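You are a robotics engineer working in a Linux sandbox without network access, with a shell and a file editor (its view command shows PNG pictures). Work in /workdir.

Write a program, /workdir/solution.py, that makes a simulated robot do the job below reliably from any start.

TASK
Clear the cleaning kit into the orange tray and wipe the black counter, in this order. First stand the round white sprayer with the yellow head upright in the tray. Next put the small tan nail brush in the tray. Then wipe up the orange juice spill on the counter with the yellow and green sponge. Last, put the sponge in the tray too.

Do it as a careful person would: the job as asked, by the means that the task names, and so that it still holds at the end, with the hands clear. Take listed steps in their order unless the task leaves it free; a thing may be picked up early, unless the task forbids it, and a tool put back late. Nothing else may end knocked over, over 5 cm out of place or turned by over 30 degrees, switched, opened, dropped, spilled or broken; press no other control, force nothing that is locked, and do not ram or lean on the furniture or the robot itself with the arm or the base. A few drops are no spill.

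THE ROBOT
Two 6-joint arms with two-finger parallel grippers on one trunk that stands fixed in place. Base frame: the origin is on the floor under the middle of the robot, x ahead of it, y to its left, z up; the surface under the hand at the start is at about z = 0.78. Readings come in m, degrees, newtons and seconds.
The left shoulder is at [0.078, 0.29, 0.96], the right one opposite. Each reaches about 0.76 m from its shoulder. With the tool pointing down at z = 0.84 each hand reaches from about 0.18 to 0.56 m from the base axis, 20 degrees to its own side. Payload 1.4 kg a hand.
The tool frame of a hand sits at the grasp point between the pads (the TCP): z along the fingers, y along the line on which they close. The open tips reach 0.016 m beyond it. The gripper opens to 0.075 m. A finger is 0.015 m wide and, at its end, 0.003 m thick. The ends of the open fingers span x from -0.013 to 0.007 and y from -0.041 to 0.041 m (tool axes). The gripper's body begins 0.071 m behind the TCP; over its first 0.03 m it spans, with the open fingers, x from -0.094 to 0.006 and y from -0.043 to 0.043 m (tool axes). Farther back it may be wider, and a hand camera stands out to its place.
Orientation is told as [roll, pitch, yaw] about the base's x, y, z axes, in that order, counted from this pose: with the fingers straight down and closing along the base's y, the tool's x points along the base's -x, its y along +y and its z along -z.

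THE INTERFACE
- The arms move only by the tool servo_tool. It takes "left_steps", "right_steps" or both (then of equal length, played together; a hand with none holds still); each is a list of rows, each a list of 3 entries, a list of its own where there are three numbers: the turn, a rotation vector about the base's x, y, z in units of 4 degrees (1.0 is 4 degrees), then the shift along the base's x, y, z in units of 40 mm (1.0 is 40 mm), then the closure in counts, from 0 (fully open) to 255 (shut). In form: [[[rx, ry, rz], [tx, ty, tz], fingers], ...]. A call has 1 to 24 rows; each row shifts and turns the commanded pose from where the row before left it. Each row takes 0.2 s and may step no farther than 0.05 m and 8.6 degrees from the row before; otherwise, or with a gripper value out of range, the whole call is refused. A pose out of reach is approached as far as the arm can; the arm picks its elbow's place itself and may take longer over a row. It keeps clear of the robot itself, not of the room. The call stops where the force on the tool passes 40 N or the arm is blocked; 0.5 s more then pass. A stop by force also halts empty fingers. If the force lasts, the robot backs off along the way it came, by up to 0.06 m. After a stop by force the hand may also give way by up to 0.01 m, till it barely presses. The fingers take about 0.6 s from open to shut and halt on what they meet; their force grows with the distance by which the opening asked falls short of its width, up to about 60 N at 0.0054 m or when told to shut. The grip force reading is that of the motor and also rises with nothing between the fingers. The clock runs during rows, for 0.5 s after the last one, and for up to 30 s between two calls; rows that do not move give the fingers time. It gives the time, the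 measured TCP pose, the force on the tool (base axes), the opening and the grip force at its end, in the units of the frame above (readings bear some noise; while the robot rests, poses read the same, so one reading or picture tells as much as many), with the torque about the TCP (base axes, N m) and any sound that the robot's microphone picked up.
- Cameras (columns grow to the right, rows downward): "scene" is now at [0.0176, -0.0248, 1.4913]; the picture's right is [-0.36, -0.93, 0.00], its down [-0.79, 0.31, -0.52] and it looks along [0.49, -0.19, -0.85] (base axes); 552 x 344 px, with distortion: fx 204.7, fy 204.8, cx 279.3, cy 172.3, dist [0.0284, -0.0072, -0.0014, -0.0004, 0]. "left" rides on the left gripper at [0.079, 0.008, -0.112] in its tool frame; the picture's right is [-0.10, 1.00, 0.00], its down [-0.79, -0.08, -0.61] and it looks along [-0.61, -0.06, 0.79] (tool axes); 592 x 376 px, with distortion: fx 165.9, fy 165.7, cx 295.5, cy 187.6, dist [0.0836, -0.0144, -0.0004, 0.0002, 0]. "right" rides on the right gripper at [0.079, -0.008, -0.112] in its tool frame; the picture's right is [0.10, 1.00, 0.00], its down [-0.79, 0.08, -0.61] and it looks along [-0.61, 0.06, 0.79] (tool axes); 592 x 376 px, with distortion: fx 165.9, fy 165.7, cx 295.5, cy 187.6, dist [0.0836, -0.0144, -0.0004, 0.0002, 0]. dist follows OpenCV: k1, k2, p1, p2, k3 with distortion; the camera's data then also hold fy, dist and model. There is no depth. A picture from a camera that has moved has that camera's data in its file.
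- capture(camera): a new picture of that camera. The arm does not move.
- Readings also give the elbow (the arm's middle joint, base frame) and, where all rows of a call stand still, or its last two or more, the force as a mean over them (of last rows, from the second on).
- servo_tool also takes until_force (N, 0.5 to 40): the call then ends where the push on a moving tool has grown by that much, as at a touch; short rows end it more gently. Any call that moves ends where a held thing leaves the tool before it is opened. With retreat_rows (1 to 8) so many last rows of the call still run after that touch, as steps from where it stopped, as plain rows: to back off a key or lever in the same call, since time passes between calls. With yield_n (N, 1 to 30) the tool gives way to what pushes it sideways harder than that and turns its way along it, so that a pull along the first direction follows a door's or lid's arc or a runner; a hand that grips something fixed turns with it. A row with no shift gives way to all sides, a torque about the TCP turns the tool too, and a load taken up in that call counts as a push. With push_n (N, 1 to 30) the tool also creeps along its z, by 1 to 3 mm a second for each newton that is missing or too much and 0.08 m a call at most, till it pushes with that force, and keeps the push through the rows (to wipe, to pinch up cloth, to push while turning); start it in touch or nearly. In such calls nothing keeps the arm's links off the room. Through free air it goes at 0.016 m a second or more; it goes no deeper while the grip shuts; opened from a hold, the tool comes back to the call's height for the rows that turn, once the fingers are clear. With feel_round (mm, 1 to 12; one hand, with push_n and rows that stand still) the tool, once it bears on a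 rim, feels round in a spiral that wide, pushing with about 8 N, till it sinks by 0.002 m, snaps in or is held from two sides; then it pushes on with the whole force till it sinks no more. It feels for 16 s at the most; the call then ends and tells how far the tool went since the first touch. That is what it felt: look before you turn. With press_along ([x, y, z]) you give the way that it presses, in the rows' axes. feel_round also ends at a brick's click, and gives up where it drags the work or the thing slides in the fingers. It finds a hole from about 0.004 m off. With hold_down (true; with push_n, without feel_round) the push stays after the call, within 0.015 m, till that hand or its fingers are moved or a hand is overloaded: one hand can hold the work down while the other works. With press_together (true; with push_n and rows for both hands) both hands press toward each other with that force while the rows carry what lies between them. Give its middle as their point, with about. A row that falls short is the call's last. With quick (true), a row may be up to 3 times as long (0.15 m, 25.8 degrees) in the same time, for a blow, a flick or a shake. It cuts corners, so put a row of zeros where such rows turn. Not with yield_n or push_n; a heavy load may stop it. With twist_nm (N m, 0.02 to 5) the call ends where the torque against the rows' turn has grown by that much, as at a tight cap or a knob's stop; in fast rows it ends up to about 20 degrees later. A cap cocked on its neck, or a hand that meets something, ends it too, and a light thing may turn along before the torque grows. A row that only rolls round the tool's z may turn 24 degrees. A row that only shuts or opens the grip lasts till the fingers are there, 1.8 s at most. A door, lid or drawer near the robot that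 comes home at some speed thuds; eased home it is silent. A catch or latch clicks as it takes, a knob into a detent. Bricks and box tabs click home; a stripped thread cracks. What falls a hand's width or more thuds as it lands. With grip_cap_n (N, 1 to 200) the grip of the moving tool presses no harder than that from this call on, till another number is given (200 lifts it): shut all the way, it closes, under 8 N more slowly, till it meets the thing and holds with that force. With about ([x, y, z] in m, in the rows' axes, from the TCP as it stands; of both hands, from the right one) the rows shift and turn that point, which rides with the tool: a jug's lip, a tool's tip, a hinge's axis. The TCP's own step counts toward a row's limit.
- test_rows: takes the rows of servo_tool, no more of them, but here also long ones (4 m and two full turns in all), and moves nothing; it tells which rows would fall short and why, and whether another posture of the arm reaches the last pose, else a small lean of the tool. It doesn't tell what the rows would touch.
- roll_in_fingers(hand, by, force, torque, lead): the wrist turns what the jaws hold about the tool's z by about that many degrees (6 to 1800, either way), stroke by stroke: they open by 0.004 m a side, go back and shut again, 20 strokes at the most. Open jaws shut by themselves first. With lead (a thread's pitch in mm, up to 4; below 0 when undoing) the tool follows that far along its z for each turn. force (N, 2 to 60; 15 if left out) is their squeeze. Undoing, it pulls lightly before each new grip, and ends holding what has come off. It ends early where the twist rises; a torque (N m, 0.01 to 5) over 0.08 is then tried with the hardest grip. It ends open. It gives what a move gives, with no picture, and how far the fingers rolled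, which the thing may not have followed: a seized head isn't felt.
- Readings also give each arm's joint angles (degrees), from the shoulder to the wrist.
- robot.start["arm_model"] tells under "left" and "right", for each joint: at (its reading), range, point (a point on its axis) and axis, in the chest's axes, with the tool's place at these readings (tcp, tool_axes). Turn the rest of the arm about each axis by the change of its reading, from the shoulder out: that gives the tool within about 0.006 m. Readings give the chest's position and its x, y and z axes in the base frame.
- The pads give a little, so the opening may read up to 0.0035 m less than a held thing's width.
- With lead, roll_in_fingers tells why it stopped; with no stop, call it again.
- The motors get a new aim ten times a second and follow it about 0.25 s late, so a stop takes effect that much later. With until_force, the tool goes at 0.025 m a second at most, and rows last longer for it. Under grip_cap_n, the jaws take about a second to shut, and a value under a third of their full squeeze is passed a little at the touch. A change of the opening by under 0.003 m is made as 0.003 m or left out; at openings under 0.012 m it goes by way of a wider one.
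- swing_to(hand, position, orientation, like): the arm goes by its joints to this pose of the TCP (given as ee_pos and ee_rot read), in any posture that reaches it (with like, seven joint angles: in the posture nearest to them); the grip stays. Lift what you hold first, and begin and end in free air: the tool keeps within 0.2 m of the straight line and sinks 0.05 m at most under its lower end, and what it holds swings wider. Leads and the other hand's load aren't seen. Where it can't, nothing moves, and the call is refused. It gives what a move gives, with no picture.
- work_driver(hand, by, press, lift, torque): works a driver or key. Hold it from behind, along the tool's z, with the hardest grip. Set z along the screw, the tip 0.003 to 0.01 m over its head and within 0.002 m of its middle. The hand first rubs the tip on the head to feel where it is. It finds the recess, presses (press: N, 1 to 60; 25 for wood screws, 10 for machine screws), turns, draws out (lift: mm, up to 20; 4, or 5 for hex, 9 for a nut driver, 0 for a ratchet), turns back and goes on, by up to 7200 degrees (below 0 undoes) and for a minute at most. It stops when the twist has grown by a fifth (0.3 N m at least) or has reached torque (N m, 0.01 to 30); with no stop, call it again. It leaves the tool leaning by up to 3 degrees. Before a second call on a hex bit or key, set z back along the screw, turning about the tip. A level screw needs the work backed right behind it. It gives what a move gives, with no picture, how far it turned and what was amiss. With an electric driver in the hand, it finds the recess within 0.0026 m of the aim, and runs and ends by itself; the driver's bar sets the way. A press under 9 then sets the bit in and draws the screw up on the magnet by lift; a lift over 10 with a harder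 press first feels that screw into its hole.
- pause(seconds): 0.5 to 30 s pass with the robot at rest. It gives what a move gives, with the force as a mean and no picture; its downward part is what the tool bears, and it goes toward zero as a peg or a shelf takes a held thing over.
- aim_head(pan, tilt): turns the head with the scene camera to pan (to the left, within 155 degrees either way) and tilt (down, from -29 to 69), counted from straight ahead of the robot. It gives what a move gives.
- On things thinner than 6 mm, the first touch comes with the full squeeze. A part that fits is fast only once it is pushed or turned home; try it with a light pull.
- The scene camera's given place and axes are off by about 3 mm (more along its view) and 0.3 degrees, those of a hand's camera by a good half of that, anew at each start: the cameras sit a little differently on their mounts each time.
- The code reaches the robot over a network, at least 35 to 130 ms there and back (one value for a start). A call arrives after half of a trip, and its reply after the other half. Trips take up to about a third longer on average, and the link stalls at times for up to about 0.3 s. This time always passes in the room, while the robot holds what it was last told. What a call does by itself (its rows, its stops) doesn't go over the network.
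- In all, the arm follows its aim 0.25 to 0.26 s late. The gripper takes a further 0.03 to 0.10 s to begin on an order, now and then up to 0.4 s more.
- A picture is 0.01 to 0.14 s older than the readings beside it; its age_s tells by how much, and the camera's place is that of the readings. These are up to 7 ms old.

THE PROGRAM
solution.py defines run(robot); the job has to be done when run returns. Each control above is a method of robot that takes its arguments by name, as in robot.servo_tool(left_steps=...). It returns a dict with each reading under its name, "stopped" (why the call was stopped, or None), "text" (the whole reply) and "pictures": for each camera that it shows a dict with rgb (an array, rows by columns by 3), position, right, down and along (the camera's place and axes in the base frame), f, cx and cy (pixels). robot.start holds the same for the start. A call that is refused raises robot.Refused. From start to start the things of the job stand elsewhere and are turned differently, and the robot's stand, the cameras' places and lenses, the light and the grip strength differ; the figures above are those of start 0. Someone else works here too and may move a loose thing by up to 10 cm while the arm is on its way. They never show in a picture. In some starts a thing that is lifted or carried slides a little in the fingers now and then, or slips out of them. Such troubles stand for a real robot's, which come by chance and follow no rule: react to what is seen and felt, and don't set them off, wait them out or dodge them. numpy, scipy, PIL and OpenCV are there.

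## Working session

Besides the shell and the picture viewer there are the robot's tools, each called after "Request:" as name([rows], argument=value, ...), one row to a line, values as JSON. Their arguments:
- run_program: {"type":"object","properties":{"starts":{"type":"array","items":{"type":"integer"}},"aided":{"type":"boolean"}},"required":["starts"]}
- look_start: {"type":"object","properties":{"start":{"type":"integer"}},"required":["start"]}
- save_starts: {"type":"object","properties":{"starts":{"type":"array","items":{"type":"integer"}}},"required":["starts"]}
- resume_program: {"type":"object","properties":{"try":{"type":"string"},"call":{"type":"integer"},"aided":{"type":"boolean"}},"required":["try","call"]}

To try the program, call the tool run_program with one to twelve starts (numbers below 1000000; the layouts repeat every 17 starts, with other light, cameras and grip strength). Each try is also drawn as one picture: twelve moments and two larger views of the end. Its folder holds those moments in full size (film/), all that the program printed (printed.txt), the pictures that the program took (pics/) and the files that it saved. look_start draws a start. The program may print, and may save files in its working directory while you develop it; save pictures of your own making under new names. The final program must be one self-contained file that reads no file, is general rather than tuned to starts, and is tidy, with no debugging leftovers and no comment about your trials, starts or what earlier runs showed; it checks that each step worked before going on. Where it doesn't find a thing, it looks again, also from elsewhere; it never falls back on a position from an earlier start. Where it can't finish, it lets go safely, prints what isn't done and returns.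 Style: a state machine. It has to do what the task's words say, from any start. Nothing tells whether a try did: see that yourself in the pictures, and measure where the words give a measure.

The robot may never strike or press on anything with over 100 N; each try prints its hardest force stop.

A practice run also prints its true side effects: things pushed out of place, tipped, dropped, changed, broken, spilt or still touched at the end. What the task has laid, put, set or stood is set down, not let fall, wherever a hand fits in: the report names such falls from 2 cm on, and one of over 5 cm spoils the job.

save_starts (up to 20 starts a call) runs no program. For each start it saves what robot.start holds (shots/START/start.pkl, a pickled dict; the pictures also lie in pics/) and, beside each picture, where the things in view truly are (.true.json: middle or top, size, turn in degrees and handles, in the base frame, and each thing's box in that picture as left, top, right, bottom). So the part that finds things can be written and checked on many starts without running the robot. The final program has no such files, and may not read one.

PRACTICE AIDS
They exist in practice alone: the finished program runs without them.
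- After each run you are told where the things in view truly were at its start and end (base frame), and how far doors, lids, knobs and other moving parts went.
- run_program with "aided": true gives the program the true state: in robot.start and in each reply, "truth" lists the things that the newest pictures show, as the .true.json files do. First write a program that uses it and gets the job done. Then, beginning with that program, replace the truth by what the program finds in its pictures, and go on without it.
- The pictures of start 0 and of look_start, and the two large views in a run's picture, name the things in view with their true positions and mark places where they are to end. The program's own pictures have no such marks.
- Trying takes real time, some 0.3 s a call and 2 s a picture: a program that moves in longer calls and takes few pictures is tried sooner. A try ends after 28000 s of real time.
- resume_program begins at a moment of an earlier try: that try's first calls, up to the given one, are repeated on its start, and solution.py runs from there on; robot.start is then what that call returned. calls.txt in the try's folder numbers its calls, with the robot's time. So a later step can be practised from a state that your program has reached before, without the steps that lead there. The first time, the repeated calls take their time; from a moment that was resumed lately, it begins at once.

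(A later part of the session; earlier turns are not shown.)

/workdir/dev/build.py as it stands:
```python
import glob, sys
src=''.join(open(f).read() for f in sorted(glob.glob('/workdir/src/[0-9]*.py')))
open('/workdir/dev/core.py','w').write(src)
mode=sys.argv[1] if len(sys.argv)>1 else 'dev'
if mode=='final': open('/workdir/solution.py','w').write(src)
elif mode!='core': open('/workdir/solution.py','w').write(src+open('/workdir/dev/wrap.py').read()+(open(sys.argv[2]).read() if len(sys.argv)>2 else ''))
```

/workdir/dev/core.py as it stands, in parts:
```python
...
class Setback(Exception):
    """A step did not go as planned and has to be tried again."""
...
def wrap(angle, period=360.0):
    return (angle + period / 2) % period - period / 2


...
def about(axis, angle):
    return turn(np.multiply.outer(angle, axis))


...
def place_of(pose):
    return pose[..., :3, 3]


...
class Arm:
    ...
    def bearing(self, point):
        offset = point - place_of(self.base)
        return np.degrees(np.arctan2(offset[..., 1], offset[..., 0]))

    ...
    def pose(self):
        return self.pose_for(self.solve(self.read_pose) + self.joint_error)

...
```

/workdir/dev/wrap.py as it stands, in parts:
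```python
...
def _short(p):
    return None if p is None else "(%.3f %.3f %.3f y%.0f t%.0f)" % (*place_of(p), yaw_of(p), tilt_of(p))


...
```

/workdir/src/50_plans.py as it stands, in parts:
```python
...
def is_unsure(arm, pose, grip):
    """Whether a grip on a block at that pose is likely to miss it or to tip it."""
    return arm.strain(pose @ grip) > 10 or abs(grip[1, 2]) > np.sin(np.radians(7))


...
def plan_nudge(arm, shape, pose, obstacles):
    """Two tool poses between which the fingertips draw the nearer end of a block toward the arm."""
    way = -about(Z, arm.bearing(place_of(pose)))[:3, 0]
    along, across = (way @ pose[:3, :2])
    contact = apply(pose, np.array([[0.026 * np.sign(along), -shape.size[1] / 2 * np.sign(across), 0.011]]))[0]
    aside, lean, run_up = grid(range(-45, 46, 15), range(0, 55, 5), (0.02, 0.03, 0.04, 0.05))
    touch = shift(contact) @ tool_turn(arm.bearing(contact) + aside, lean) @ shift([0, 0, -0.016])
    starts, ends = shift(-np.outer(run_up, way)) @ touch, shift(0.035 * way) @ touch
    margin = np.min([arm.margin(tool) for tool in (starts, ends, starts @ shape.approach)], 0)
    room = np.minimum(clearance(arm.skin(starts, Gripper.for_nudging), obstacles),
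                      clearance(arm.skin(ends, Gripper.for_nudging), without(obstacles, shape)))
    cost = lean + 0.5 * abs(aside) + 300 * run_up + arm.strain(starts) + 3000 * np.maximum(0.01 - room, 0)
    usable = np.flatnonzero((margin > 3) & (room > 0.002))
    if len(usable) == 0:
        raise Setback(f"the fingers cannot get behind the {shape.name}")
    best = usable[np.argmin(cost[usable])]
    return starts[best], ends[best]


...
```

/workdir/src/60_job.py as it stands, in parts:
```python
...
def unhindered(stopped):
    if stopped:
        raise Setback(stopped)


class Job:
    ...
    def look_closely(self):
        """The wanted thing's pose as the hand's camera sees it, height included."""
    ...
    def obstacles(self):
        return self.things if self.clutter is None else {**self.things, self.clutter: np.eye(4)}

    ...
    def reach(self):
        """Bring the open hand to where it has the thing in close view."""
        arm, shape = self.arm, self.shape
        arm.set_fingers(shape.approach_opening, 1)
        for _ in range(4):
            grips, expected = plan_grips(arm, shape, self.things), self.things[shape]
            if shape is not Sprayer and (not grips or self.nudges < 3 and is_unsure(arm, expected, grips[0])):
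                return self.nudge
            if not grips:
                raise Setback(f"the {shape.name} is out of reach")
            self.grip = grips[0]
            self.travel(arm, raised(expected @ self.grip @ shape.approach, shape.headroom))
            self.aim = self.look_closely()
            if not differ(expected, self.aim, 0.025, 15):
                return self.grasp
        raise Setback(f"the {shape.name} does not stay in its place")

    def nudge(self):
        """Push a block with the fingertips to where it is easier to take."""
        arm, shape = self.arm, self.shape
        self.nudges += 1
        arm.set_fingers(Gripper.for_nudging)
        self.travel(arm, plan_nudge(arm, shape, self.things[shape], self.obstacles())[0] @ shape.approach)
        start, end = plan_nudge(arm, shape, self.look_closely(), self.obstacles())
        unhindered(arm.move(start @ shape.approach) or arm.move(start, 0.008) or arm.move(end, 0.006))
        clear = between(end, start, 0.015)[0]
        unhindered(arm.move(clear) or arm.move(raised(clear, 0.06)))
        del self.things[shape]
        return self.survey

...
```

```bash
cd /workdir; cat src/30_vision.py; cat dev/wrap.py dev/x_state.py dev/mk.py dev/tr.sh
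```

```text
# ---------------------------------------------------------------- vision

class View:
    """A picture and its camera. For a hand camera, hand is the tool's pose in the camera's frame."""

    # Hue range, saturation range and least chroma (of 255).
    COLOURS = {"orange": (3, 17, 0.30, 1.0, 18), "tan": (18, 38, 0.28, 0.85, 14),
               "green": (90, 165, 0.12, 1.0, 6), "yellow": (39, 66, 0.38, 1.0, 10)}

    def __init__(self, picture, hand=None, opening=None):
        axes = np.array([picture["right"], picture["down"], picture["along"]], float).T
        self.pose = shift(picture["position"])
        self.pose[:3, :3] = Rotation.from_matrix(axes).as_matrix()
        self.focal = picture["f"]
        self.matrix = np.array([[picture["f"], 0, picture["cx"]],
                                [0, picture.get("fy", picture["f"]), picture["cy"]], [0, 0, 1.0]])
        self.lens = np.array(picture.get("dist", np.zeros(5)), float)
        self.image = white_balanced(developed(np.asarray(picture["rgb"], np.float32)))
        self.hue, self.saturation, value = cv2.split(cv2.cvtColor(self.image / 255, cv2.COLOR_RGB2HSV))
        self.value = value * 255
        hidden = np.ones(self.value.shape, bool)
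        hidden[1:-1, 1:-1] = False
        if hand is not None:
            hidden |= self.silhouette(self.pose @ hand, Gripper.solids(opening))
        self.hidden = grown(hidden, 4)

    def project(self, points):
        """Pixels of base-frame points."""
        local = apply(inverse(self.pose), points)
        x, y = np.moveaxis(local[..., :2] / np.maximum(local[..., 2:], 1e-3), -1, 0)
        k1, k2, p1, p2, k3 = self.lens
        r = np.minimum(x * x + y * y, 4.5)
        gain = 1 + r * (k1 + r * (k2 + r * k3))
        flat = np.stack([x * gain + 2 * p1 * x * y + p2 * (r + 2 * x * x),
                         y * gain + 2 * p2 * x * y + p1 * (r + 2 * y * y)], -1)
        return np.clip(flat * np.diag(self.matrix)[:2] + self.matrix[:2, 2], -3000, 3000)

    def rays(self, pixels):
        """Directions of pixels in the camera's own axes."""
        if len(pixels) == 0:
            return np.zeros((0, 3))
        flat = cv2.undistortPointsIter(np.asarray(pixels, float).reshape(-1, 1, 2), self.matrix,
                                       self.lens, None, None, (3, 30, 1e-6))[:, 0]
        return unit(np.c_[flat, np.ones(len(flat))])

    def on_level(self, pixels, height):
        """Where the pixels' rays come down to that height."""
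        rays = self.rays(pixels) @ self.pose[:3, :3].T
        eye = place_of(self.pose)
        return eye + rays * ((height - eye[2]) / np.minimum(rays[:, 2], -0.02))[:, None]

    def silhouette(self, pose, solids):
        mask = np.zeros(self.value.shape, np.uint8)
        for solid in solids:
            points = apply(pose, solid)
            points = points[apply(inverse(self.pose), points)[:, 2] > 0.005]
            if len(points) > 2:
                hull = cv2.convexHull(self.project(points).astype(np.float32))
                cv2.fillConvexPoly(mask, np.round(hull * 8).astype(np.int32), 1, shift=3)
        return mask > 0

    def mask(self, colour):
        if colour == "sponge":
            return closed(self.mask("green") | self.mask("yellow"))
        if colour == "white":
            return (self.saturation < 0.25) & (self.value > 62)
        hue0, hue1, least, most, chroma = self.COLOURS[colour]
        mask = ((self.hue >= hue0) & (self.hue <= hue1) & (self.saturation >= least)
                & (self.saturation <= most) & (self.value * self.saturation >= chroma))
        return closed(mask) if colour == "green" else mask

    def outline(self, blob):
        """Rays along the part of a blob's edge that is in plain view, to a fraction of a pixel."""
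        contours = cv2.findContours(blob.astype(np.uint8), cv2.RETR_EXTERNAL, cv2.CHAIN_APPROX_NONE)[0]
        edge = gaussian_filter1d(max(contours, key=len)[:, 0].astype(float), 1.5, axis=0, mode="wrap")
        along = unit(np.roll(edge, -1, 0) - np.roll(edge, 1, 0))
        outward = np.c_[-along[:, 1], along[:, 0]]
        samples = edge[:, None] + outward[:, None] * np.arange(-3, 3.6, 0.5)[:, None]
        colour = np.stack([map_coordinates(self.image[..., k], samples[..., ::-1].transpose(2, 0, 1),
                                           order=1, mode="nearest") for k in range(3)], -1)
        contrast = colour[:, :1] - colour[:, -1:]
        strength = (contrast ** 2).sum(-1)
        inside = np.clip(((colour - colour[:, -1:]) * contrast).sum(-1) / (strength + 1e-6), 0, 1)
        column, row = np.round(edge).astype(int).T
        keep = ~self.hidden[row, column] & (strength[:, 0] > 100)
        pixels = (edge + outward * (inside.sum(1, keepdims=True) / 2 - 3.25))[keep]
        return self.rays(pixels[::1 + len(pixels) // 250])

    def gaps(self, pose, solids, rays):
        """By how many pixels each ray passes outside the solids, when they are at that pose."""
        to_camera = inverse(self.pose) @ pose
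        gaps = []
        for solid in solids:
            seen = unit(apply(to_camera, solid))
            axis = unit(seen.sum(0))
            across = unit(np.cross(axis, Y))
            flat = seen @ np.c_[across, np.cross(axis, across)] / np.maximum(seen @ axis, 0.05)[:, None]
            hull = seen[cv2.convexHull(flat.astype(np.float32), returnPoints=False)[:, 0]]
            gaps.append((rays @ unit(np.cross(np.roll(hull, -1, 0), hull)).T).max(1))
        return np.min(gaps, 0) * self.focal


def developed(image):
    """The image with less grain; a very dark one is also brightened."""
    level = max(np.percentile(image.max(-1), 80), 1.0)
    if level > 58:
        return cv2.GaussianBlur(image, (0, 0), 0.7)
    return (100 * (cv2.GaussianBlur(image, (0, 0), 1.2) / level) ** 0.75).astype(np.float32)


def white_balanced(image):
    """The image with its colour cast taken out, so that what is nearly grey in it comes out grey."""
    pixels = image[::4, ::4].reshape(-1, 3)
    pixels = pixels[(pixels.min(1) > 35) & (pixels.max(1) < 240)]
    tints, cast = pixels / pixels.mean(1, keepdims=True), np.ones(3, np.float32)
    for play in (0.2, 0.1, 0.06):
        grey = tints[np.abs(tints - cast).max(1) < play]
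        if len(grey) > 100:
            cast = np.median(grey, 0)
    return image / cast


def grown(mask, radius):
    disc = cv2.getStructuringElement(cv2.MORPH_ELLIPSE, (2 * radius + 1, 2 * radius + 1))
    return cv2.dilate(mask.astype(np.uint8), disc) > 0


def closed(mask):
    return cv2.morphologyEx(mask.astype(np.uint8), cv2.MORPH_CLOSE, np.ones((3, 3))) > 0


def blobs(mask, least=15):
    """The mask's connected patches, largest first."""
    mask = cv2.morphologyEx(mask.astype(np.uint8), cv2.MORPH_OPEN, np.ones((3, 3)))
    _, labels, stats, _ = cv2.connectedComponentsWithStats(mask)
    order = 1 + np.argsort(-stats[1:, cv2.CC_STAT_AREA])
    return [labels == k for k in order if stats[k, cv2.CC_STAT_AREA] >= least]


def pixels_of(mask):
    return np.argwhere(mask)[:, ::-1]


def footprint(view, blob, height):
    """Middle, length, width and yaw of the smallest rectangle round a blob at that height."""
    points = view.on_level(pixels_of(blob & grown(~blob, 1)), height)[:, :2]
    middle, sides, yaw = cv2.minAreaRect(points.astype(np.float32))
    return np.array(middle), max(sides), min(sides), yaw + (90 if sides[1] > sides[0] else 0)


def refine(view, shape, pose, edges, spread, scales=(6, 2.5, 1.0), pivot=None):
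    """Fit a pose to outline rays (by colour); spread holds the play along and about the axes.

    The axes are the base's, through the thing's origin, unless a pivot's pose gives others.
    Returns the pose and the share of the rays that lie on its outline.
    """
    free = np.flatnonzero(spread)
    pivot = shift(place_of(pose)) if pivot is None else pivot
    local = inverse(pivot) @ pose

    def posed(x):
        change = np.zeros(6)
        change[free] = x
        return pivot @ shift(change[:3]) @ turn(change[3:]) @ local

    def residuals(x):
        trial = posed(x)
        return np.concatenate([view.gaps(trial, shape.parts[c], rays) for c, rays in edges.items()])

    x, gaps = robust_fit(residuals, np.asarray(spread)[free], scales)
    return posed(x), np.mean(np.abs(gaps) < 1.3)


def filled(view, shape, pose, colour):
    """How much of a thing's visible silhouette has its colour, and how much of it is visible."""
    region = view.silhouette(pose, shape.parts[colour])
    visible = region & ~view.hidden
    return view.mask(colour)[visible].sum() / max(visible.sum(), 1), visible.sum() / max(region.sum(), 1)


def find_tray(view, last=None):
    """The tray's pose; given its last pose, most of it may be hidden."""
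    patches = blobs(view.mask("orange"), 100)[:3]
    rays = np.vstack([np.zeros((0, 3))] + [view.outline(blob) for blob in patches])
    if len(rays) < 40:
        return None
    middle, _, _, yaw = footprint(view, patches[0], COUNTER + Tray.rim)
    guesses = ([] if last is None else [last]) + [upright(*middle, COUNTER, yaw + extra) for extra in (0, 90)]
    best, best_share = None, 0.55 if last is None else 0.25
    for guess in guesses:
        pose, _ = refine(view, Tray, guess, {"orange": rays}, (0.05, 0.05, 0, 0, 0, 20))
        share = outline_found(view, Tray, pose, "orange", rays)
        if share > best_share:
            best, best_share = pose, share + 0.03
    return best


def find_thing(view, shape, tray, last=None):
    """The pose of a thing of the kit. Given its last pose, it is sought near that, height included."""
    play = 0.0 if last is None else 0.008
    if shape is Sprayer:
        return find_sprayer(view, play, last)
    if last is None or in_tray(last, tray):
        pose = find_block(view, BrushTop if shape is Brush else SpongeTop, tray, 0.15, play)
        if pose is not None and in_tray(pose, tray):
            return pose
    return find_block(view, shape, *((np.eye(4), 0.88) if last is None else (last, 0.15)), play)


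def find_block(view, shape, near, reach, height_play):
    """The pose of the brush or the sponge lying flat within reach of another pose."""
    (colour, _), = shape.parts.items()
    best, best_score = None, 0.62
    patches = blobs(view.mask(colour), 40)[:6]
    if colour == "tan":
        patches += [part for blob in patches[:3] for part in blobs(paler_part(view, blob), 40)[:1]]
    for blob in patches:
        middle, length, _, yaw = footprint(view, blob, COUNTER + shape.size[2] - 0.006)
        rays = view.outline(blob)
        if not 0.04 < length < 0.26 or len(rays) < 20:
            continue
        if np.linalg.norm(middle - near[:2, 3]) > reach:
            continue
        if shape is Sponge and not is_sponge_coloured(view, blob):
            continue
        for guess in block_guesses(view, shape, blob, middle, length, yaw):
            pose, share = refine(view, shape, guess, {colour: rays}, (0.03, 0.03, height_play, 0, 0, 30))
            fill, visible = filled(view, shape, pose, colour)
            score = outline_found(view, shape, pose, colour, rays) * fill + 0.05 * share
            if visible > 0.45 and abs(pose[2, 3] - COUNTER) < 0.02 and score > best_score:
                best, best_score = pose, score
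            if score > 0.92:
                break
    return best


def sponge_lies_flat(view, spot):
    """Whether the sponge is seen to lie level near that spot, rather than tilted or lifted."""
    for shape in (SpongeTop, Sponge):
        (colour, solids), = shape.parts.items()
        for blob in blobs(view.mask(colour) & grown(view.silhouette(spot, solids), 30), 500)[:1]:
            rays = view.outline(blob)
            if len(rays) > 40:
                pose, share = refine(view, shape, spot, {colour: rays}, (0.02, 0.02, 0.008, 0, 0, 20), (20, 6, 1.0))
                if share > 0.72 and pose[2, 3] < spot[2, 3] + 0.014:
                    return True
    return False


def paler_part(view, blob):
    """Where the brush and the juice run into each other, the brush is the paler of the two."""
    core = blob & ~grown(~blob, 2)
    if not core.any():
        return core
    level, _ = cv2.threshold((255 * view.saturation[core]).astype(np.uint8), 0, 1, cv2.THRESH_OTSU)
    pale = (blob & (255 * view.saturation <= level)).astype(np.uint8)
    return cv2.morphologyEx(pale, cv2.MORPH_OPEN, np.ones((5, 5))) > 0


def block_guesses(view, shape, blob, middle, length, yaw):
    """Poses to start a fit from: the blob's own, then its ends, as it may run into a neighbour."""
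    for extra in (0, 90, 45, -45):
        yield upright(*middle, COUNTER, yaw + extra)
    if length > 1.2 * shape.size[0]:
        for end, extra in itertools.product((-1, 1), (0, 90, 45, -45)):
            spare = length - (shape.size[0] if extra == 0 else 0.055)
            yield upright(*middle, COUNTER, yaw) @ upright(end * spare / 2, 0, 0, extra)


def outline_found(view, shape, pose, colour, rays):
    """The share of a thing's expected outline along which an edge was seen."""
    region = view.silhouette(pose, shape.parts[colour])
    expected = pixels_of(region & grown(~region, 1) & ~view.hidden)
    rays = rays[np.abs(view.gaps(pose, shape.parts[colour], rays)) < 1.2 + len(expected) / 400]
    if len(expected) < 10 or len(rays) < 10:
        return 0.0
    nearest = np.arccos(np.clip(view.rays(expected) @ rays.T, -1, 1).max(1)) * view.focal
    return np.mean(nearest < 2.5)


def is_sponge_coloured(view, blob):
    """Green alone may be soap, yellow alone the sprayer; the sponge's green is the darker one."""
    green, yellow = (blob & view.mask("green")).sum(), (blob & view.mask("yellow")).sum()
    return green > 0.03 * blob.sum() and (yellow > 0.02 * blob.sum()
                                          or np.median(view.saturation[blob]) < 0.6)


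def sprayer_heads(view):
    """The patches that may be the sprayer's head: yellow, and in part purer than the sponge."""
    pure = view.saturation > 0.72
    return [blob for blob in blobs(view.mask("yellow"), 15)[:5] if pure[blob].mean() > 0.2]


def find_sprayer(view, height_play=0.0, last=None):
    """The pose of the sprayer standing upright; given its last pose, turned about like that."""
    best, best_score = None, 0.6
    tilt_play = 250 * height_play
    for blob in sprayer_heads(view):
        middle, _, _, yaw = footprint(view, blob, COUNTER + 0.176)
        edges = {"yellow": view.outline(blob)}
        if len(edges["yellow"]) < 12:
            continue
        yaws = yaw + np.array([0, 180, 90, -90]) if last is None else [yaw_of(last)]
        guesses = [upright(*middle, COUNTER, guess) @ shift([-0.008, 0, 0]) for guess in yaws]
        for guess in ([] if last is None else [last]) + guesses:
            pose, _ = refine(view, Sprayer, guess, edges, (0.03, 0.03, 0, 0, 0, 40), (4, 1.5))
            pose, score = fit_sprayer(view, pose, edges, (0.02, 0.02, height_play, tilt_play, tilt_play, 20))
            if score > best_score:
                best, best_score = pose, score
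            if score > 0.88:
                return best
    return best


def fit_sprayer(view, pose, edges, spread):
    """Refine the sprayer's pose with the outline of its body as well; returns it with a score."""
    body = blobs(view.mask("white") & grown(view.silhouette(pose, Sprayer.parts["white"]), 9), 60)
    if not body:
        return pose, 0.0
    pose, _ = refine(view, Sprayer, pose, dict(edges, white=view.outline(body[0])), spread, (3, 1.0))
    on_head = np.mean(np.abs(view.gaps(pose, Sprayer.parts["yellow"], edges["yellow"])) < 1.5)
    fills = [filled(view, Sprayer, pose, colour)[0] for colour in Sprayer.parts]
    return pose, (on_head + sum(fills)) / 3 if min(fills) > 0.45 else 0.0




def find_held(view, shape, tool, held):
    """A held thing's pose in the tool's frame, given how it was held before; None if unclear."""
    edges = {}
    for colour, solids in shape.parts.items():
        expected = view.silhouette(tool @ held, solids) & ~view.hidden
        patches = blobs(view.mask(colour) & grown(expected, 45), 100)
        if not patches:
            return None
        edges[colour] = view.outline(max(patches, key=lambda blob: (blob & expected).sum()))
    if min(map(len, edges.values())) < 20:
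        return None
    pose, _ = refine(view, shape, tool @ held, edges, (0.005, 0.001, 0.005, 1, 10, 1), (12, 4, 1.5), tool)
    found = [outline_found(view, shape, pose, colour, rays) for colour, rays in edges.items()]
    fills = [filled(view, shape, pose, colour)[0] for colour in edges]
    return inverse(tool) @ pose if np.mean(found) > 0.4 and min(fills) > 0.6 else None


def covered(view, things):
    """The pixels that show the things."""
    mask = np.zeros(view.value.shape, bool)
    for shape, pose in things.items():
        for solids in shape.parts.values():
            mask |= view.silhouette(pose, solids)
    return grown(mask, 2)


class Spill:
    """The juice: the largest flat tan patch with bare counter round it."""

    def __init__(self, view, patch):
        self.juice = self.outset = view.on_level(pixels_of(patch), COUNTER)
        self.brightness = np.median(view.value[patch])

    @classmethod
    def find(cls, view, things):
        known = covered(view, things)
        for patch in blobs(view.mask("tan") & ~known, 60):
            middle, length, width, _ = footprint(view, patch, COUNTER)
            border = grown(patch, 5) & ~grown(patch, 2) & ~known
            bare = np.mean(view.value[border] < 0.6 * np.median(view.value[patch]))
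            if bare > 0.75 and 0.04 < width and length < 0.25 and np.linalg.norm(middle) < 0.8:
                return cls(view, patch)
        return None

    def look_again(self, view, things, clutter):
        """Note the juice that is left; the film that a wipe leaves is much darker."""
        wet = view.mask("tan") & (view.value > 0.55 * self.brightness) & ~covered(view, things)
        points = view.on_level(pixels_of(wet), COUNTER)
        away = np.linalg.norm(points[:, None] - self.outset[::5], axis=-1).min(-1)
        points = points[(away < 0.05) & (clutter.distance(points) > 0.005)]
        self.juice = points if len(points) > 2 else points[:0]


class Clutter:
    """The other things on the counter: a map of the distance from all that is not dark."""

    CORNER, CELL, CELLS, HEIGHT = np.array([0.1, -0.8]), 0.005, (180, 320), 0.04

    def __init__(self, view, things, spill):
        cells = np.moveaxis(np.indices(self.CELLS), 0, -1) * self.CELL + self.CORNER
        pixels = view.project(np.insert(cells, 2, COUNTER, -1))
        juice = np.zeros(view.value.shape, bool)
        juice[tuple(np.round(view.project(spill.outset)).astype(int).T[::-1])] = True
        bright = (view.value > 0.6 * spill.brightness) & ~covered(view, things) & ~grown(juice, 3)
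        busy = np.any([np.zeros_like(bright), *blobs(bright, 30)], 0)
        taken = map_coordinates(busy, np.moveaxis(pixels[..., ::-1], -1, 0), order=0, cval=1)
        self.gaps = (distance_transform_edt(~taken) - distance_transform_edt(taken)) * self.CELL

    def distance(self, points):
        cells = np.moveaxis((points[..., :2] - self.CORNER) / self.CELL, -1, 0)
        beside = map_coordinates(self.gaps, cells, order=1, mode="nearest")
        return np.maximum(beside, points[..., 2] - COUNTER - self.HEIGHT)


# ================================================================ DEV WRAPPER
import pickle, traceback, time
np.set_printoptions(precision=4, suppress=True, linewidth=200)
_TRACE = []


def trace(*a):
    _TRACE.append(" ".join(map(str, a)))


class Logged:
    def __init__(self, robot):
        self._robot, self.start, self.Refused = robot, robot.start, robot.Refused
        self.log = [("start", {}, robot.start)]

    def __getattr__(self, name):
        def call(**kw):
            reply = getattr(self._robot, name)(**kw)
            self.log.append((name, kw, reply))
            n = len(self.log) - 1
            if name == "capture":
                trace(f"  #{n} capture {kw['camera']}")
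            else:
                side = "left" if "left_steps" in kw else "right" if "right_steps" in kw else kw.get("hand", "left")
                extra = [l for l in reply["text"].split("\n") if not any(l.startswith(k) for k in ("time_s", "left_", "right_", "chest", "head")) and "joints allow" not in l]
                opts = {k: v for k, v in kw.items() if not k.endswith("steps")}
                trace(f"  #{n} t{reply.get('time_s')} {name[:5]} {side[0]} x{len(kw.get(side + '_steps', []))} {opts or ''}", *(reply.get(side + k) for k in ("_ee_pos", "_ee_rot", "_wrist_force", "_opening", "_grip_force")), reply.get("stopped") or "", extra or "")
            return reply
        return call


def _wrapped(inner):
    def run(robot):
        logged = Logged(robot)
        try:
            inner(logged)
        except Exception:
            print(traceback.format_exc())
        finally:
            trace("cpu", time.process_time())
            pickle.dump(logged.log, open("log.pkl", "wb"))
            open("trace.txt", "w").write("\n".join(_TRACE) + "\n")
    return run


if "run" in globals():
    run = _wrapped(run)


_look = Arm.look


def _logged_look(self):
    view = _look(self)
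    log = getattr(self.robot, "log", None)
    if log is not None:
        log[-1][1].update(cam=view.pose.copy(), hand=self.pose, opening=self.opening, errors=(self.joint_error, self.base_error), load=self.load and self.load.__name__, held=getattr(self, "held", None))
    return view


Arm.look = _logged_look


def _short(p):
    return None if p is None else "(%.3f %.3f %.3f y%.0f t%.0f)" % (*place_of(p), yaw_of(p), tilt_of(p))


def _state(name):
    inner = getattr(Job, name)

    def state(self):
        log = self.robot.log
        snap = dict(things={k.__name__: v for k, v in self.things.items()}, shape=self.shape and self.shape.__name__, grip=self.grip, aim=self.aim, side=self.arm and self.arm.side,
                    arms={a.side: dict(joint_error=a.joint_error, base_error=a.base_error, closure=a.closure, load=a.load and a.load.__name__, held=a.held, calibrated=a.calibrated, read_pose=a.read_pose, opening=a.opening, grip_force=a.grip_force) for a in self.arms},
                    spill=self.spill and dict(vars(self.spill)), clutter=self.clutter and dict(vars(self.clutter)))
        log[-1][1].setdefault("states", []).append((name, snap))
        trace("STATE", name, snap["shape"], {k: _short(v) for k, v in snap["things"].items()}, "juice", self.spill and len(self.spill.juice), "cpu %.1f" % time.process_time())
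        try:
            return inner(self)
        except Setback as e:
            trace("SETBACK", e)
            raise
    state.__name__ = name
    setattr(Job, name, state)


for _n in "survey search nudge calibrate reach grasp set_aside wipe inspect stow recover give_up finish right_it".split():
    if hasattr(Job, _n):
        _state(_n)


def _traced(owner, name, show):
    inner = owner[name] if isinstance(owner, dict) else getattr(owner, name)

    def f(*a, **k):
        out = inner(*a, **k)
        trace("   ", name, show(out, *a))
        return out
    if isinstance(owner, dict):
        owner[name] = f
    else:
        setattr(owner, name, f)


_traced(globals(), "find_held", lambda o, v, s, t, h: None if o is None else difference(inverse(h), inverse(o)))
_traced(globals(), "plan_spot", lambda o, *a: _short(o))
_traced(globals(), "plan_counter_spot", lambda o, *a: _short(o))
_traced(globals(), "plan_strokes", lambda o, *a: [[_short(e) for e in s] for s in o])
_traced(globals(), "plan_grips", lambda o, *a: o and "lean %.0f roll %.0f yaw %.0f" % (*np.degrees(np.arcsin(o[0][:2, 2])), yaw_of(o[0])))
_traced(globals(), "find_tray", lambda o, *a: _short(o))
_traced(globals(), "sponge_lies_flat", lambda o, *a: o)
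_traced(globals(), "plan_nudge", lambda o, *a: [_short(p) for p in o])
_traced(Job, "look_closely", lambda o, *a: _short(o))
_traced(Arm, "calibrate", lambda o, a, *r: (o, a.joint_error, a.base_error))


_settle = Arm.settle


def _logged_settle(self, goal, *a, **k):
    _GOAL.append(goal)
    try:
        return _settle(self, goal, *a, **k)
    finally:
        _GOAL.pop()


_GOAL = []
Arm.settle = _logged_settle
_move = Arm.move


def _logged_move(self, goal, *a, **k):
    out = _move(self, goal, *a, **k)
    _TRACE[-1] += " err " + " ".join("%.1f" % v for v in 1000 * place_of(inverse(goal) @ self.pose))
    return out


Arm.move = _logged_move
_creep = Arm.creep


def _looking_creep(self, *a, **k):
    out = _creep(self, *a, **k)
    self.look()
    return out


Arm.creep = _looking_creep

@_wrapped
def run(robot):
    J, state = restore(robot)
    state, n = getattr(J, state), 0
    while state is not None:
        try:
            state = state()
        except (Setback, robot.Refused) as e:
            print("Setback", state.__name__, e); n += 1
            state = J.recover if n < 8 else J.give_up
"""mk.py RUN CALL extra.py : build a dev solution that resumes RUN at CALL with the job's state restored."""
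import sys,base64,pickle,subprocess; sys.path.insert(0,'/workdir/dev')
subprocess.run(['python3','/workdir/dev/build.py','core'])
from lg import *
log=load(sys.argv[1]); n=int(sys.argv[2])
name,snap=[s for e in log[:n+1] for s in e[1].get('states',[])][-1]
print('state',name,[ (i,s[0]) for i,e in enumerate(log) for s in e[1].get('states',[])])
blob=base64.b85encode(__import__('zlib').compress(pickle.dumps(snap))).decode()
open('/workdir/dev/_tmp.py','w').write(f'''
import base64,zlib
def restore(robot):
    s=pickle.loads(zlib.decompress(base64.b85decode({blob!r})))
    readings=robot.pause(seconds=0.5); robot.start=dict(readings,pictures={{c:robot.capture(camera=c)['pictures'][c] for c in ('left','right')}})
    J=Job(robot); G=globals(); J.things={{G[k]:v for k,v in s['things'].items()}}; J.shape=s['shape'] and G[s['shape']]; J.grip,J.aim=s['grip'],s['aim']
    for a in J.arms:
        d=s['arms'][a.side]
        a.joint_error,a.base_error,a.closure,a.held,a.calibrated=d['joint_error'],d['base_error'],d['closure'],d['held'],d['calibrated']; a.load=d['load'] and G[d['load']]
        if a.side==s['side']: J.arm=a
    if s['spill']:
        J.spill=Spill.__new__(Spill); vars(J.spill).update(s['spill']); J.clutter=Clutter.__new__(Clutter); vars(J.clutter).update(s['clutter'])
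    return J,{name!r}
'''+open(sys.argv[3]).read())
subprocess.run(['python3','/workdir/dev/build.py','dev','/workdir/dev/_tmp.py'])
#!/bin/bash
# brief trace of a run
sed -E 's/^(STATE [a-z_]+ [A-Za-z]+) .*(juice [A-Za-z0-9]+).*/\1 \2/' /workdir/runs/$1/trace.txt | grep -v -E "^  #[0-9]+ (capture|t[0-9.]+ [a-z_]+ . x[0-9]+ .*[0-9] +$)" | grep -v -E "find_tray|plan_grips" | cut -c1-${2:-170}
```

Request:
resume_program(try="018_start19", call=81)

```text
start 19: the program ran to its end; ended at 194 s after 57 calls; force stops 0; side effects: none; picture: runs/019_start19/film.png
truly, at the start (base frame, m): water sprayer middle [0.46, -0.27, 0.851], turned -90.0 degrees; tray top [0.47, -0.03, 0.784], turned -90.0 degrees; nail brush middle [0.385, 0.258, 0.797], turned 98.0 degrees; sponge middle [0.623, 0.195, 0.796]; yellow spray head middle [0.46, -0.254, 0.88], turned -90.0 degrees; red trigger middle [0.46, -0.231, 0.924], turned to -0.0 degrees (shut 0.0, open 20.0); orange tray middle [0.47, -0.03, 0.809], turned -90.0 degrees
truly, at the end (base frame, m): water sprayer middle [0.504, -0.095, 0.855], turned -148.0 degrees; tray top [0.47, -0.03, 0.784], turned -90.0 degrees; nail brush middle [0.421, -0.055, 0.801], turned 91.0 degrees; sponge middle [0.492, 0.012, 0.8]
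truly, parts that move: red trigger turns from 0 (shut) to 20 (open) degrees: -0 at the start, -0 to -0 on the way, -0 at the end; bathroom cleaner trigger turns from 0 (shut) to 20 (open) degrees: -0 at the start, -0 to -0 on the way, -0 at the end; top counter drawer slides from 0 (shut) to 420 (open) mm: 0 at the start, 0 to 0 on the way, 0 at the end; middle counter drawer slides from 0 (shut) to 420 (open) mm: 0 at the start, 0 to 0 on the way, 0 at the end; left cupboard door turns from 0 (shut) to 100 (open) degrees: 0 at the start, 0 to 0 on the way, 0 at the end
Done: the counter is wiped and the kit is in the tray.
```

View /workdir/runs/019_start19/film.png

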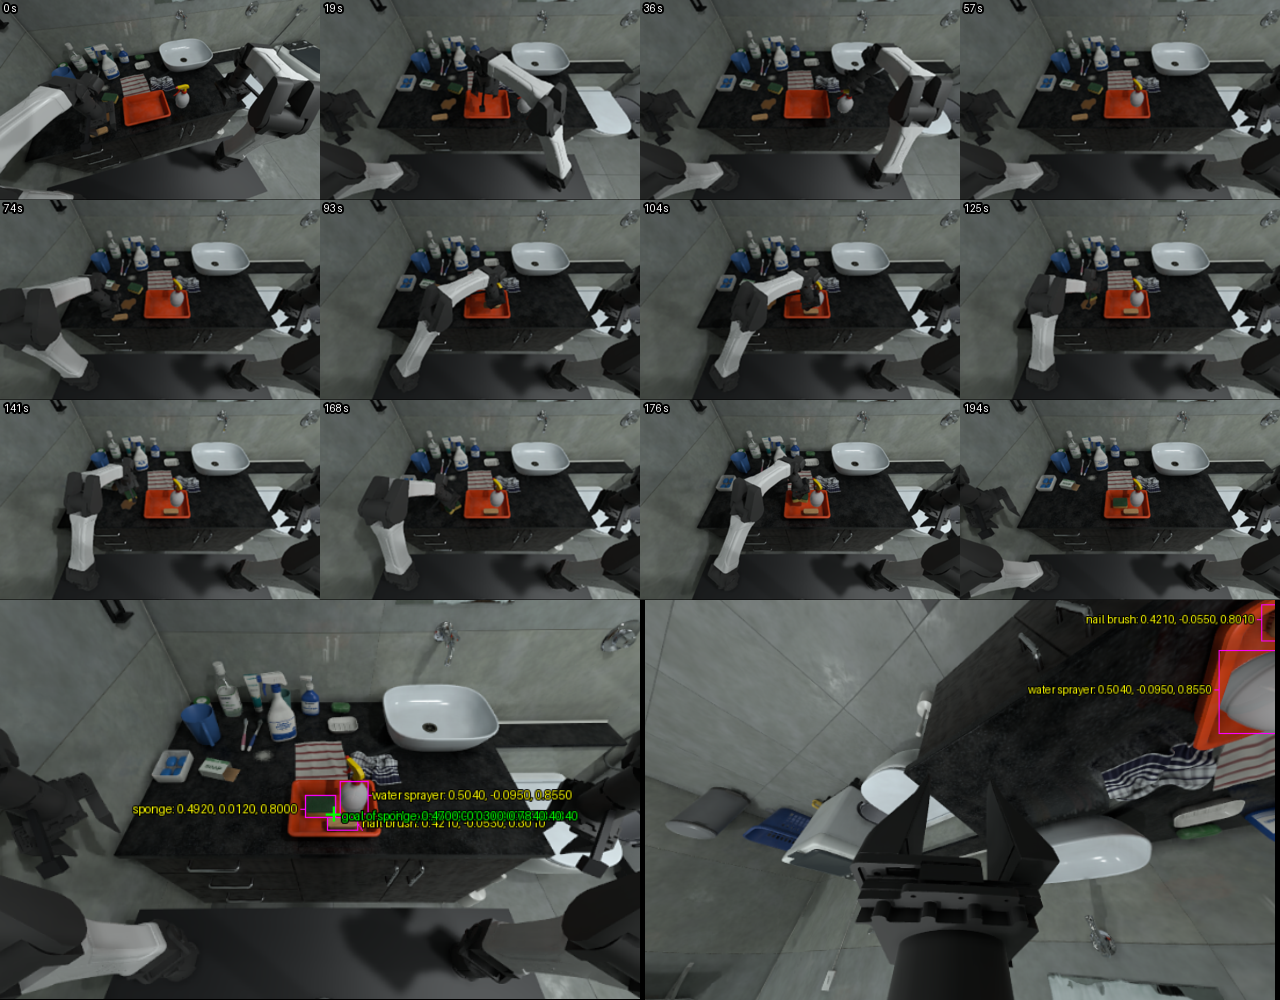

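```bash
cd /workdir; dev/tr.sh 019_start19 200 | head -70; cat dev/lg.py
```

```text
STATE reach Sponge juice 369
STATE nudge Sponge juice 369
    plan_nudge ['(0.681 0.152 0.802 y166 t135)', '(0.597 0.167 0.802 y166 t135)']
    look_closely (0.620 0.196 0.779 y67 t0)
    plan_nudge ['(0.678 0.153 0.802 y166 t135)', '(0.594 0.169 0.802 y166 t135)']
  #8 t119.3 servo l x1  [0.6351, 0.1643, 0.8434] [2.1, -40.4, -14.9] [-0.4, -0.1, -1.6] 0.0149 0.2   err 0.2 1.5 1.4
  #9 t121.7 servo l x9  [0.6828, 0.1501, 0.8025] [2.2, -40.7, -15.2] [-2.6, 0.3, 1.2] 0.0149 0.0   err -5.9 -0.8 -4.7
  #10 t125.4 servo l x15  [0.5991, 0.1696, 0.7903] [2.2, -40.0, -15.0] [5.0, -1.4, -2.1] 0.0149 0.0   err 3.3 2.3 3.4
  #11 t126.4 servo l x2  [0.6127, 0.1653, 0.7979] [2.7, -40.6, -15.5] [-2.7, 1.2, -0.4] 0.0149 0.0   err -2.1 0.6 -2.1
  #12 t128.0 servo l x5  [0.6107, 0.1649, 0.8489] [2.1, -39.5, -15.2] [-4.9, 1.4, -2.4] 0.0149 0.0   err 5.6 -0.2 3.4
STATE survey Sponge juice 369
STATE reach Sponge juice 369
    look_closely (0.569 0.223 0.781 y29 t0)
STATE grasp Sponge juice 369
  #19 t140.6 servo l x3  [0.5544, 0.2154, 0.8422] [4.5, -22.9, 26.7] [9.4, -3.1, -0.3] 0.0747 0.1   err -2.0 1.3 2.8
    look_closely (0.568 0.225 0.780 y29 t0)
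  #21 t141.7 servo l x1  [0.5555, 0.2157, 0.8392] [5.0, -22.4, 26.5] [-6.9, 1.3, -0.2] 0.0747 0.2   err -1.8 -0.5 -2.4
  #22 t142.5 servo l x1  [0.5592, 0.2172, 0.8299] [4.8, -22.7, 26.7] [-2.9, -1.3, 1.3] 0.0747 0.1   err -1.5 -0.9 -0.3
  #23 t143.3 servo l x1  [0.5583, 0.2191, 0.8202] [5.1, -21.6, 26.3] [-12.2, 2.5, 0.2] 0.0747 0.0   err 2.5 1.3 1.0
  #24 t144.1 servo l x1  [0.5657, 0.2201, 0.8183] [4.3, -22.7, 26.8] [-5.9, 0.6, 0.1] 0.0747 0.2   err -3.3 -1.3 -2.6
  #25 t145.0 servo l x1  [0.5649, 0.2221, 0.8047] [5.1, -21.9, 26.6] [-5.1, 0.8, 1.1] 0.0747 0.0   err 2.3 0.8 2.3
  #28 t148.8 servo l x4  [0.5638, 0.2236, 0.8263] [5.3, -21.9, 26.2] [1.0, 0.8, -2.6] 0.0418 5.8   err 3.6 2.5 3.3
STATE wipe Sponge juice 369
    plan_strokes [['(0.538 0.160 0.780 y30 t0)', '(0.458 0.299 0.780 y30 t0)'], ['(0.442 0.187 0.780 y-45 t0)', '(0.541 0.286 0.780 y-45 t0)']]
STATE inspect Sponge juice 369
STATE stow Sponge juice 0
    plan_spot (0.491 0.020 0.784 y-90 t0)
  #44 t178.6 servo l x7  [0.4928, 0.0257, 0.8457] [-2.6, -22.1, -90.1] [-12.4, 6.8, -0.8] 0.0418 5.7   err -5.8 -2.2 -9.2
  #46 t180.0 servo l x3  [0.4933, 0.0244, 0.8169] [-3.7, -21.4, -90.1] [-8.0, 3.3, -0.1] 0.0418 5.3   err -0.1 -1.7 6.1
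  #48 t181.0 servo l x1  [0.4942, 0.0268, 0.8182] [-3.4, -21.4, -89.5] [10.8, -6.3, -1.4] 0.0418 5.1   err 1.6 -0.8 3.8
  #49 t181.8 servo l x1  [0.4964, 0.0265, 0.8237] [-3.2, -21.5, -90.0] [-5.8, 0.9, -2.5] 0.0418 5.3   err -1.0 1.5 -1.1
  #50 t183.5 servo l x5  [0.497, 0.0252, 0.8132] [-2.1, -22.2, -90.2] [8.9, -4.8, 1.4] 0.0418 5.9   err -5.1 2.0 -6.8
  #53 t188.1 servo l x5  [0.4955, 0.0507, 0.8579] [-2.5, -21.9, -90.1] [0.0, -0.7, -2.6] 0.075 0.1   err 4.2 -0.2 4.7
    sponge_lies_flat True
  #55 t189.3 servo l x2  [0.4948, 0.0543, 0.8774] [-2.4, -22.5, -90.0] [1.2, -0.4, -2.2] 0.075 0.1   err -0.9 -0.4 -0.7
STATE survey Sponge juice 0
STATE finish Sponge juice 0
cpu 4.068093961
import sys,glob,time; sys.path.insert(0,'/workdir/dev')
from core import *
import pickle
np.set_printoptions(precision=4,suppress=True,linewidth=190)
def load(n):
    if isinstance(n,str) and "_" in n: return pickle.load(open(f"/workdir/runs/{n.replace(chr(95),chr(95)+chr(115)+chr(116)+chr(97)+chr(114)+chr(116))}/log.pkl","rb"))
    d=glob.glob('/workdir/runs/%03d_*'%int(n))[0]; return pickle.load(open(d+'/log.pkl','rb'))
def view(log,i):
    name,kw,r=log[i]; c=kw['camera']; pic=r['pictures'][c]
    if c=='scene': return View(pic)
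    V=View(pic,inverse(kw['cam'])@kw['hand'],kw['opening']); V.pose=kw['cam']; V.hand=kw['hand']; return V
def pic(log,i,scale=1.,gamma=.7,crop=None):
    name,kw,r=log[i]; im=r['pictures'][kw['camera']]['rgb'][:,:,::-1]
    im=(255*np.clip(im/210.,0,1)**gamma).astype(np.uint8)
    im=cv2.resize(im,None,fx=scale,fy=scale,interpolation=cv2.INTER_CUBIC)
    return im
def draw(im,V,shape,pose,scale=1.,col=(0,255,0)):
    if pose is None: return im
    for solids in shape.parts.values():
        for s in solids:
            h=cv2.convexHull(((V.project(apply(pose,s))+.5)*scale-.5).astype(np.float32))
            cv2.polylines(im,[np.round(h*8).astype(np.int32)],True,col,1,cv2.LINE_AA,3)
    return im
def sheet(ims,cols=2,labels=None,name='a'):
    H=max(i.shape[0] for i in ims); W=max(i.shape[1] for i in ims); out=np.zeros((H*-(-len(ims)//cols),W*cols,3),np.uint8)
    for k,im in enumerate(ims):
        y,x=k//cols*H,k%cols*W; out[y:y+im.shape[0],x:x+im.shape[1]]=im
        if labels is not None: cv2.putText(out,str(labels[k]),(x+4,y+16),0,.55,(0,255,255),2)
    cv2.imwrite(f'/workdir/viz/{name}.png',out)
def top(log,i,c=(.42,.22),half=.14,px=.0008,gain=150.,gamma=.7,V=None):
    V=V or view(log,i); name,kw,r=log[i]; im=r['pictures'][kw['camera']]['rgb'][:,:,::-1]
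    a=np.arange(half,-half,-px); Yy,Xx=np.meshgrid(a+c[1],a+c[0]); P=np.stack([Xx,Yy,Xx*0+COUNTER],-1)
    u=V.project(P.reshape(-1,3)).reshape(*Xx.shape,2).astype(np.float32)
    o=cv2.remap(im,u[...,0],u[...,1],cv2.INTER_CUBIC); o=(255*np.clip(o/gain,0,1)**gamma).astype(np.uint8)
    for x in np.arange(-1,1,.05):
        for y in np.arange(-1,1,.05):
            cv2.circle(o,(int(round((c[1]+half-y)/px)),int(round((c[0]+half-x)/px))),1,(0,255,0) if round(x*20)%2 or round(y*20)%2 else (0,0,255),-1)
    return o
if __name__=='__main__':
    log=load(sys.argv[1]); ids=[int(a) for a in sys.argv[2:]]
    sheet([pic(log,i) for i in ids],2 if len(ids)<7 else 3,ids)
```

```bash
cd /workdir; cat dev/t36.py; python3 dev/build.py core; python3 dev/t36.py
```

```text
import sys; sys.path.insert(0,'/workdir/dev')
from lg import *
from t19 import things_of
for s in range(17):
    class R: start=pickle.load(open(f'/workdir/shots/{s}/start.pkl','rb'))
    L=Arm(R,'left'); T=things_of(s); out=[]
    p=place_of(T[Sponge]); 
    for e4 in(-5,0,5):
        L.joint_error=np.array([0,0,0,e4,0,0.]); L.base_error=np.array([.0035*e4,0,0])
        for sh in(Sponge,):
            g=plan_grips(L,sh,without(T,Sprayer,Brush))
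            if not g: out.append('none'); continue
            q=L.joints_for(T[sh]@g[0])-L.joint_error
            out.append('lean %3.0f roll %3.0f q3 %3.0f m%3.0f'%(*np.abs(np.degrees(np.arcsin(g[0][:2,2]))),q[2],L.margin(T[sh]@g[0])))
    L.joint_error*=0; L.base_error*=0
    g=plan_grips(L,Brush,T)[0]; q=L.joints_for(T[Brush]@g)
    Rr=Arm(R,'right'); g=plan_grips(Rr,Sprayer,T)[0]
    print('%2d r %.3f off %3.0f'%(s,np.linalg.norm((p-place_of(L.base))[:2]),wrap(yaw_of(T[Sponge])-L.bearing(p),180)),' | '.join(out),'| brush q3 %3.0f'%q[2],'spr %3.0f'%Rr.joints_for(T[Sprayer]@g)[2])
 0 r 0.612 off -24 lean  45 roll   0 q3  56 m 30 | lean  40 roll   0 q3  56 m 30 | lean  35 roll   0 q3  55 m 29 | brush q3 105 spr  77
 1 r 0.561 off -10 lean  30 roll   0 q3  57 m 31 | lean  25 roll   0 q3  54 m 28 | lean  20 roll   0 q3  52 m 26 | brush q3 128 spr  73
 2 r 0.573 off  78 lean  25 roll  14 q3  39 m 13 | lean  20 roll  14 q3  51 m 25 | lean  20 roll  11 q3  54 m 28 | brush q3 120 spr  77
 3 r 0.509 off  72 lean  35 roll   0 q3  53 m 25 | lean  20 roll   0 q3  54 m 27 | lean  20 roll   0 q3  64 m 32 | brush q3 145 spr 103
 4 r 0.619 off -13 lean  45 roll   0 q3  58 m 32 | lean  40 roll   0 q3  57 m 31 | lean  35 roll   0 q3  55 m 29 | brush q3 134 spr  73
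 5 r 0.568 off -34 lean  35 roll   0 q3  55 m 29 | lean  30 roll   0 q3  55 m 29 | lean  25 roll   0 q3  55 m 29 | brush q3 128 spr  90
 6 r 0.516 off -69 lean  35 roll   0 q3  52 m 26 | lean  25 roll   0 q3  55 m 29 | lean  20 roll   0 q3  61 m 32 | brush q3 144 spr  90
 7 r 0.490 off  -8 lean  20 roll   0 q3  71 m 45 | lean  20 roll   0 q3  79 m 53 | lean  20 roll   0 q3  85 m 56 | brush q3 153 spr 102
 8 r 0.549 off  41 lean  30 roll   0 q3  52 m 26 | lean  25 roll   0 q3  52 m 26 | lean  20 roll   0 q3  52 m 26 | brush q3 144 spr 102
 9 r 0.507 off   1 lean  20 roll   0 q3  63 m 37 | lean  20 roll   0 q3  72 m 46 | lean  20 roll   0 q3  79 m 53 | brush q3 145 spr 103
10 r 0.656 off  22 lean  50 roll   0 q3  39 m 13 | lean  45 roll   0 q3  39 m 13 | lean  45 roll   0 q3  52 m 26 | brush q3 124 spr  77
11 r 0.519 off  17 lean  20 roll   0 q3  55 m 29 | lean  20 roll   0 q3  65 m 39 | lean  20 roll   0 q3  73 m 47 | brush q3 141 spr  88
12 r 0.538 off  12 lean  25 roll   0 q3  58 m 32 | lean  20 roll   0 q3  55 m 29 | lean  20 roll   0 q3  64 m 38 | brush q3 129 spr  88
13 r 0.559 off   6 lean  30 roll   0 q3  58 m 32 | lean  25 roll   0 q3  56 m 30 | lean  20 roll   0 q3  53 m 27 | brush q3 126 spr  73
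14 r 0.503 off  49 lean  20 roll   0 q3  57 m 31 | lean  20 roll   0 q3  66 m 40 | lean  20 roll   0 q3  74 m 44 | brush q3 149 spr 102
15 r 0.539 off  21 lean  25 roll   0 q3  55 m 29 | lean  20 roll   0 q3  53 m 27 | lean  20 roll   0 q3  63 m 37 | brush q3 135 spr  88
16 r 0.583 off  15 lean  35 roll   0 q3  55 m 29 | lean  30 roll   0 q3  53 m 27 | lean  30 roll   0 q3  63 m 37 | brush q3 127 spr  77
```

```bash
cd /workdir; python3 - <<'E'
import re
p='src/50_plans.py'; s=open(p).read()
s=s.replace('''    """Two tool poses between which the fingertips draw the nearer end of a block toward the arm."""
    way = -about(Z, arm.bearing(place_of(pose)))[:3, 0]
    along, across = (way @ pose[:3, :2])
''','''    """Two tool poses between which the fingertips draw the nearer end of a block toward the arm.

    None if the block points at the arm already, or if the fingers cannot get behind it.
    """
    way = -about(Z, arm.bearing(place_of(pose)))[:3, 0]
    along, across = way @ pose[:3, :2]
''')
s=s.replace('''    if len(usable) == 0:
        raise Setback(f"the fingers cannot get behind the {shape.name}")
''','''    if abs(across) < 0.55 or len(usable) == 0:
        return None
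''')
open(p,'w').write(s)
p='src/60_job.py'; s=open(p).read()
s=s.replace('''            if shape is not Sprayer and (not grips or self.nudges < 3 and is_unsure(arm, expected, grips[0])):
                return self.nudge
''','''            unsure = not grips or (self.nudges < 3 and is_unsure(arm, expected, grips[0]))
            if unsure and shape is not Sprayer and plan_nudge(arm, shape, expected, self.obstacles()):
                return self.nudge
''')
s=s.replace('''        start, end = plan_nudge(arm, shape, self.look_closely(), self.obstacles())
        unhindered(''','''        stroke = plan_nudge(arm, shape, self.look_closely(), self.obstacles())
        if stroke is None:
            raise Setback(f"the fingers cannot get behind the {shape.name}")
        start, end = stroke
        unhindered(''')
open(p,'w').write(s)
p='dev/wrap.py'; s=open(p).read()
s=s.replace('lambda o, *a: [_short(p) for p in o])','lambda o, *a: o and [_short(p) for p in o])')
open(p,'w').write(s)
E
python3 dev/build.py dev
```

```text
(no output)
```

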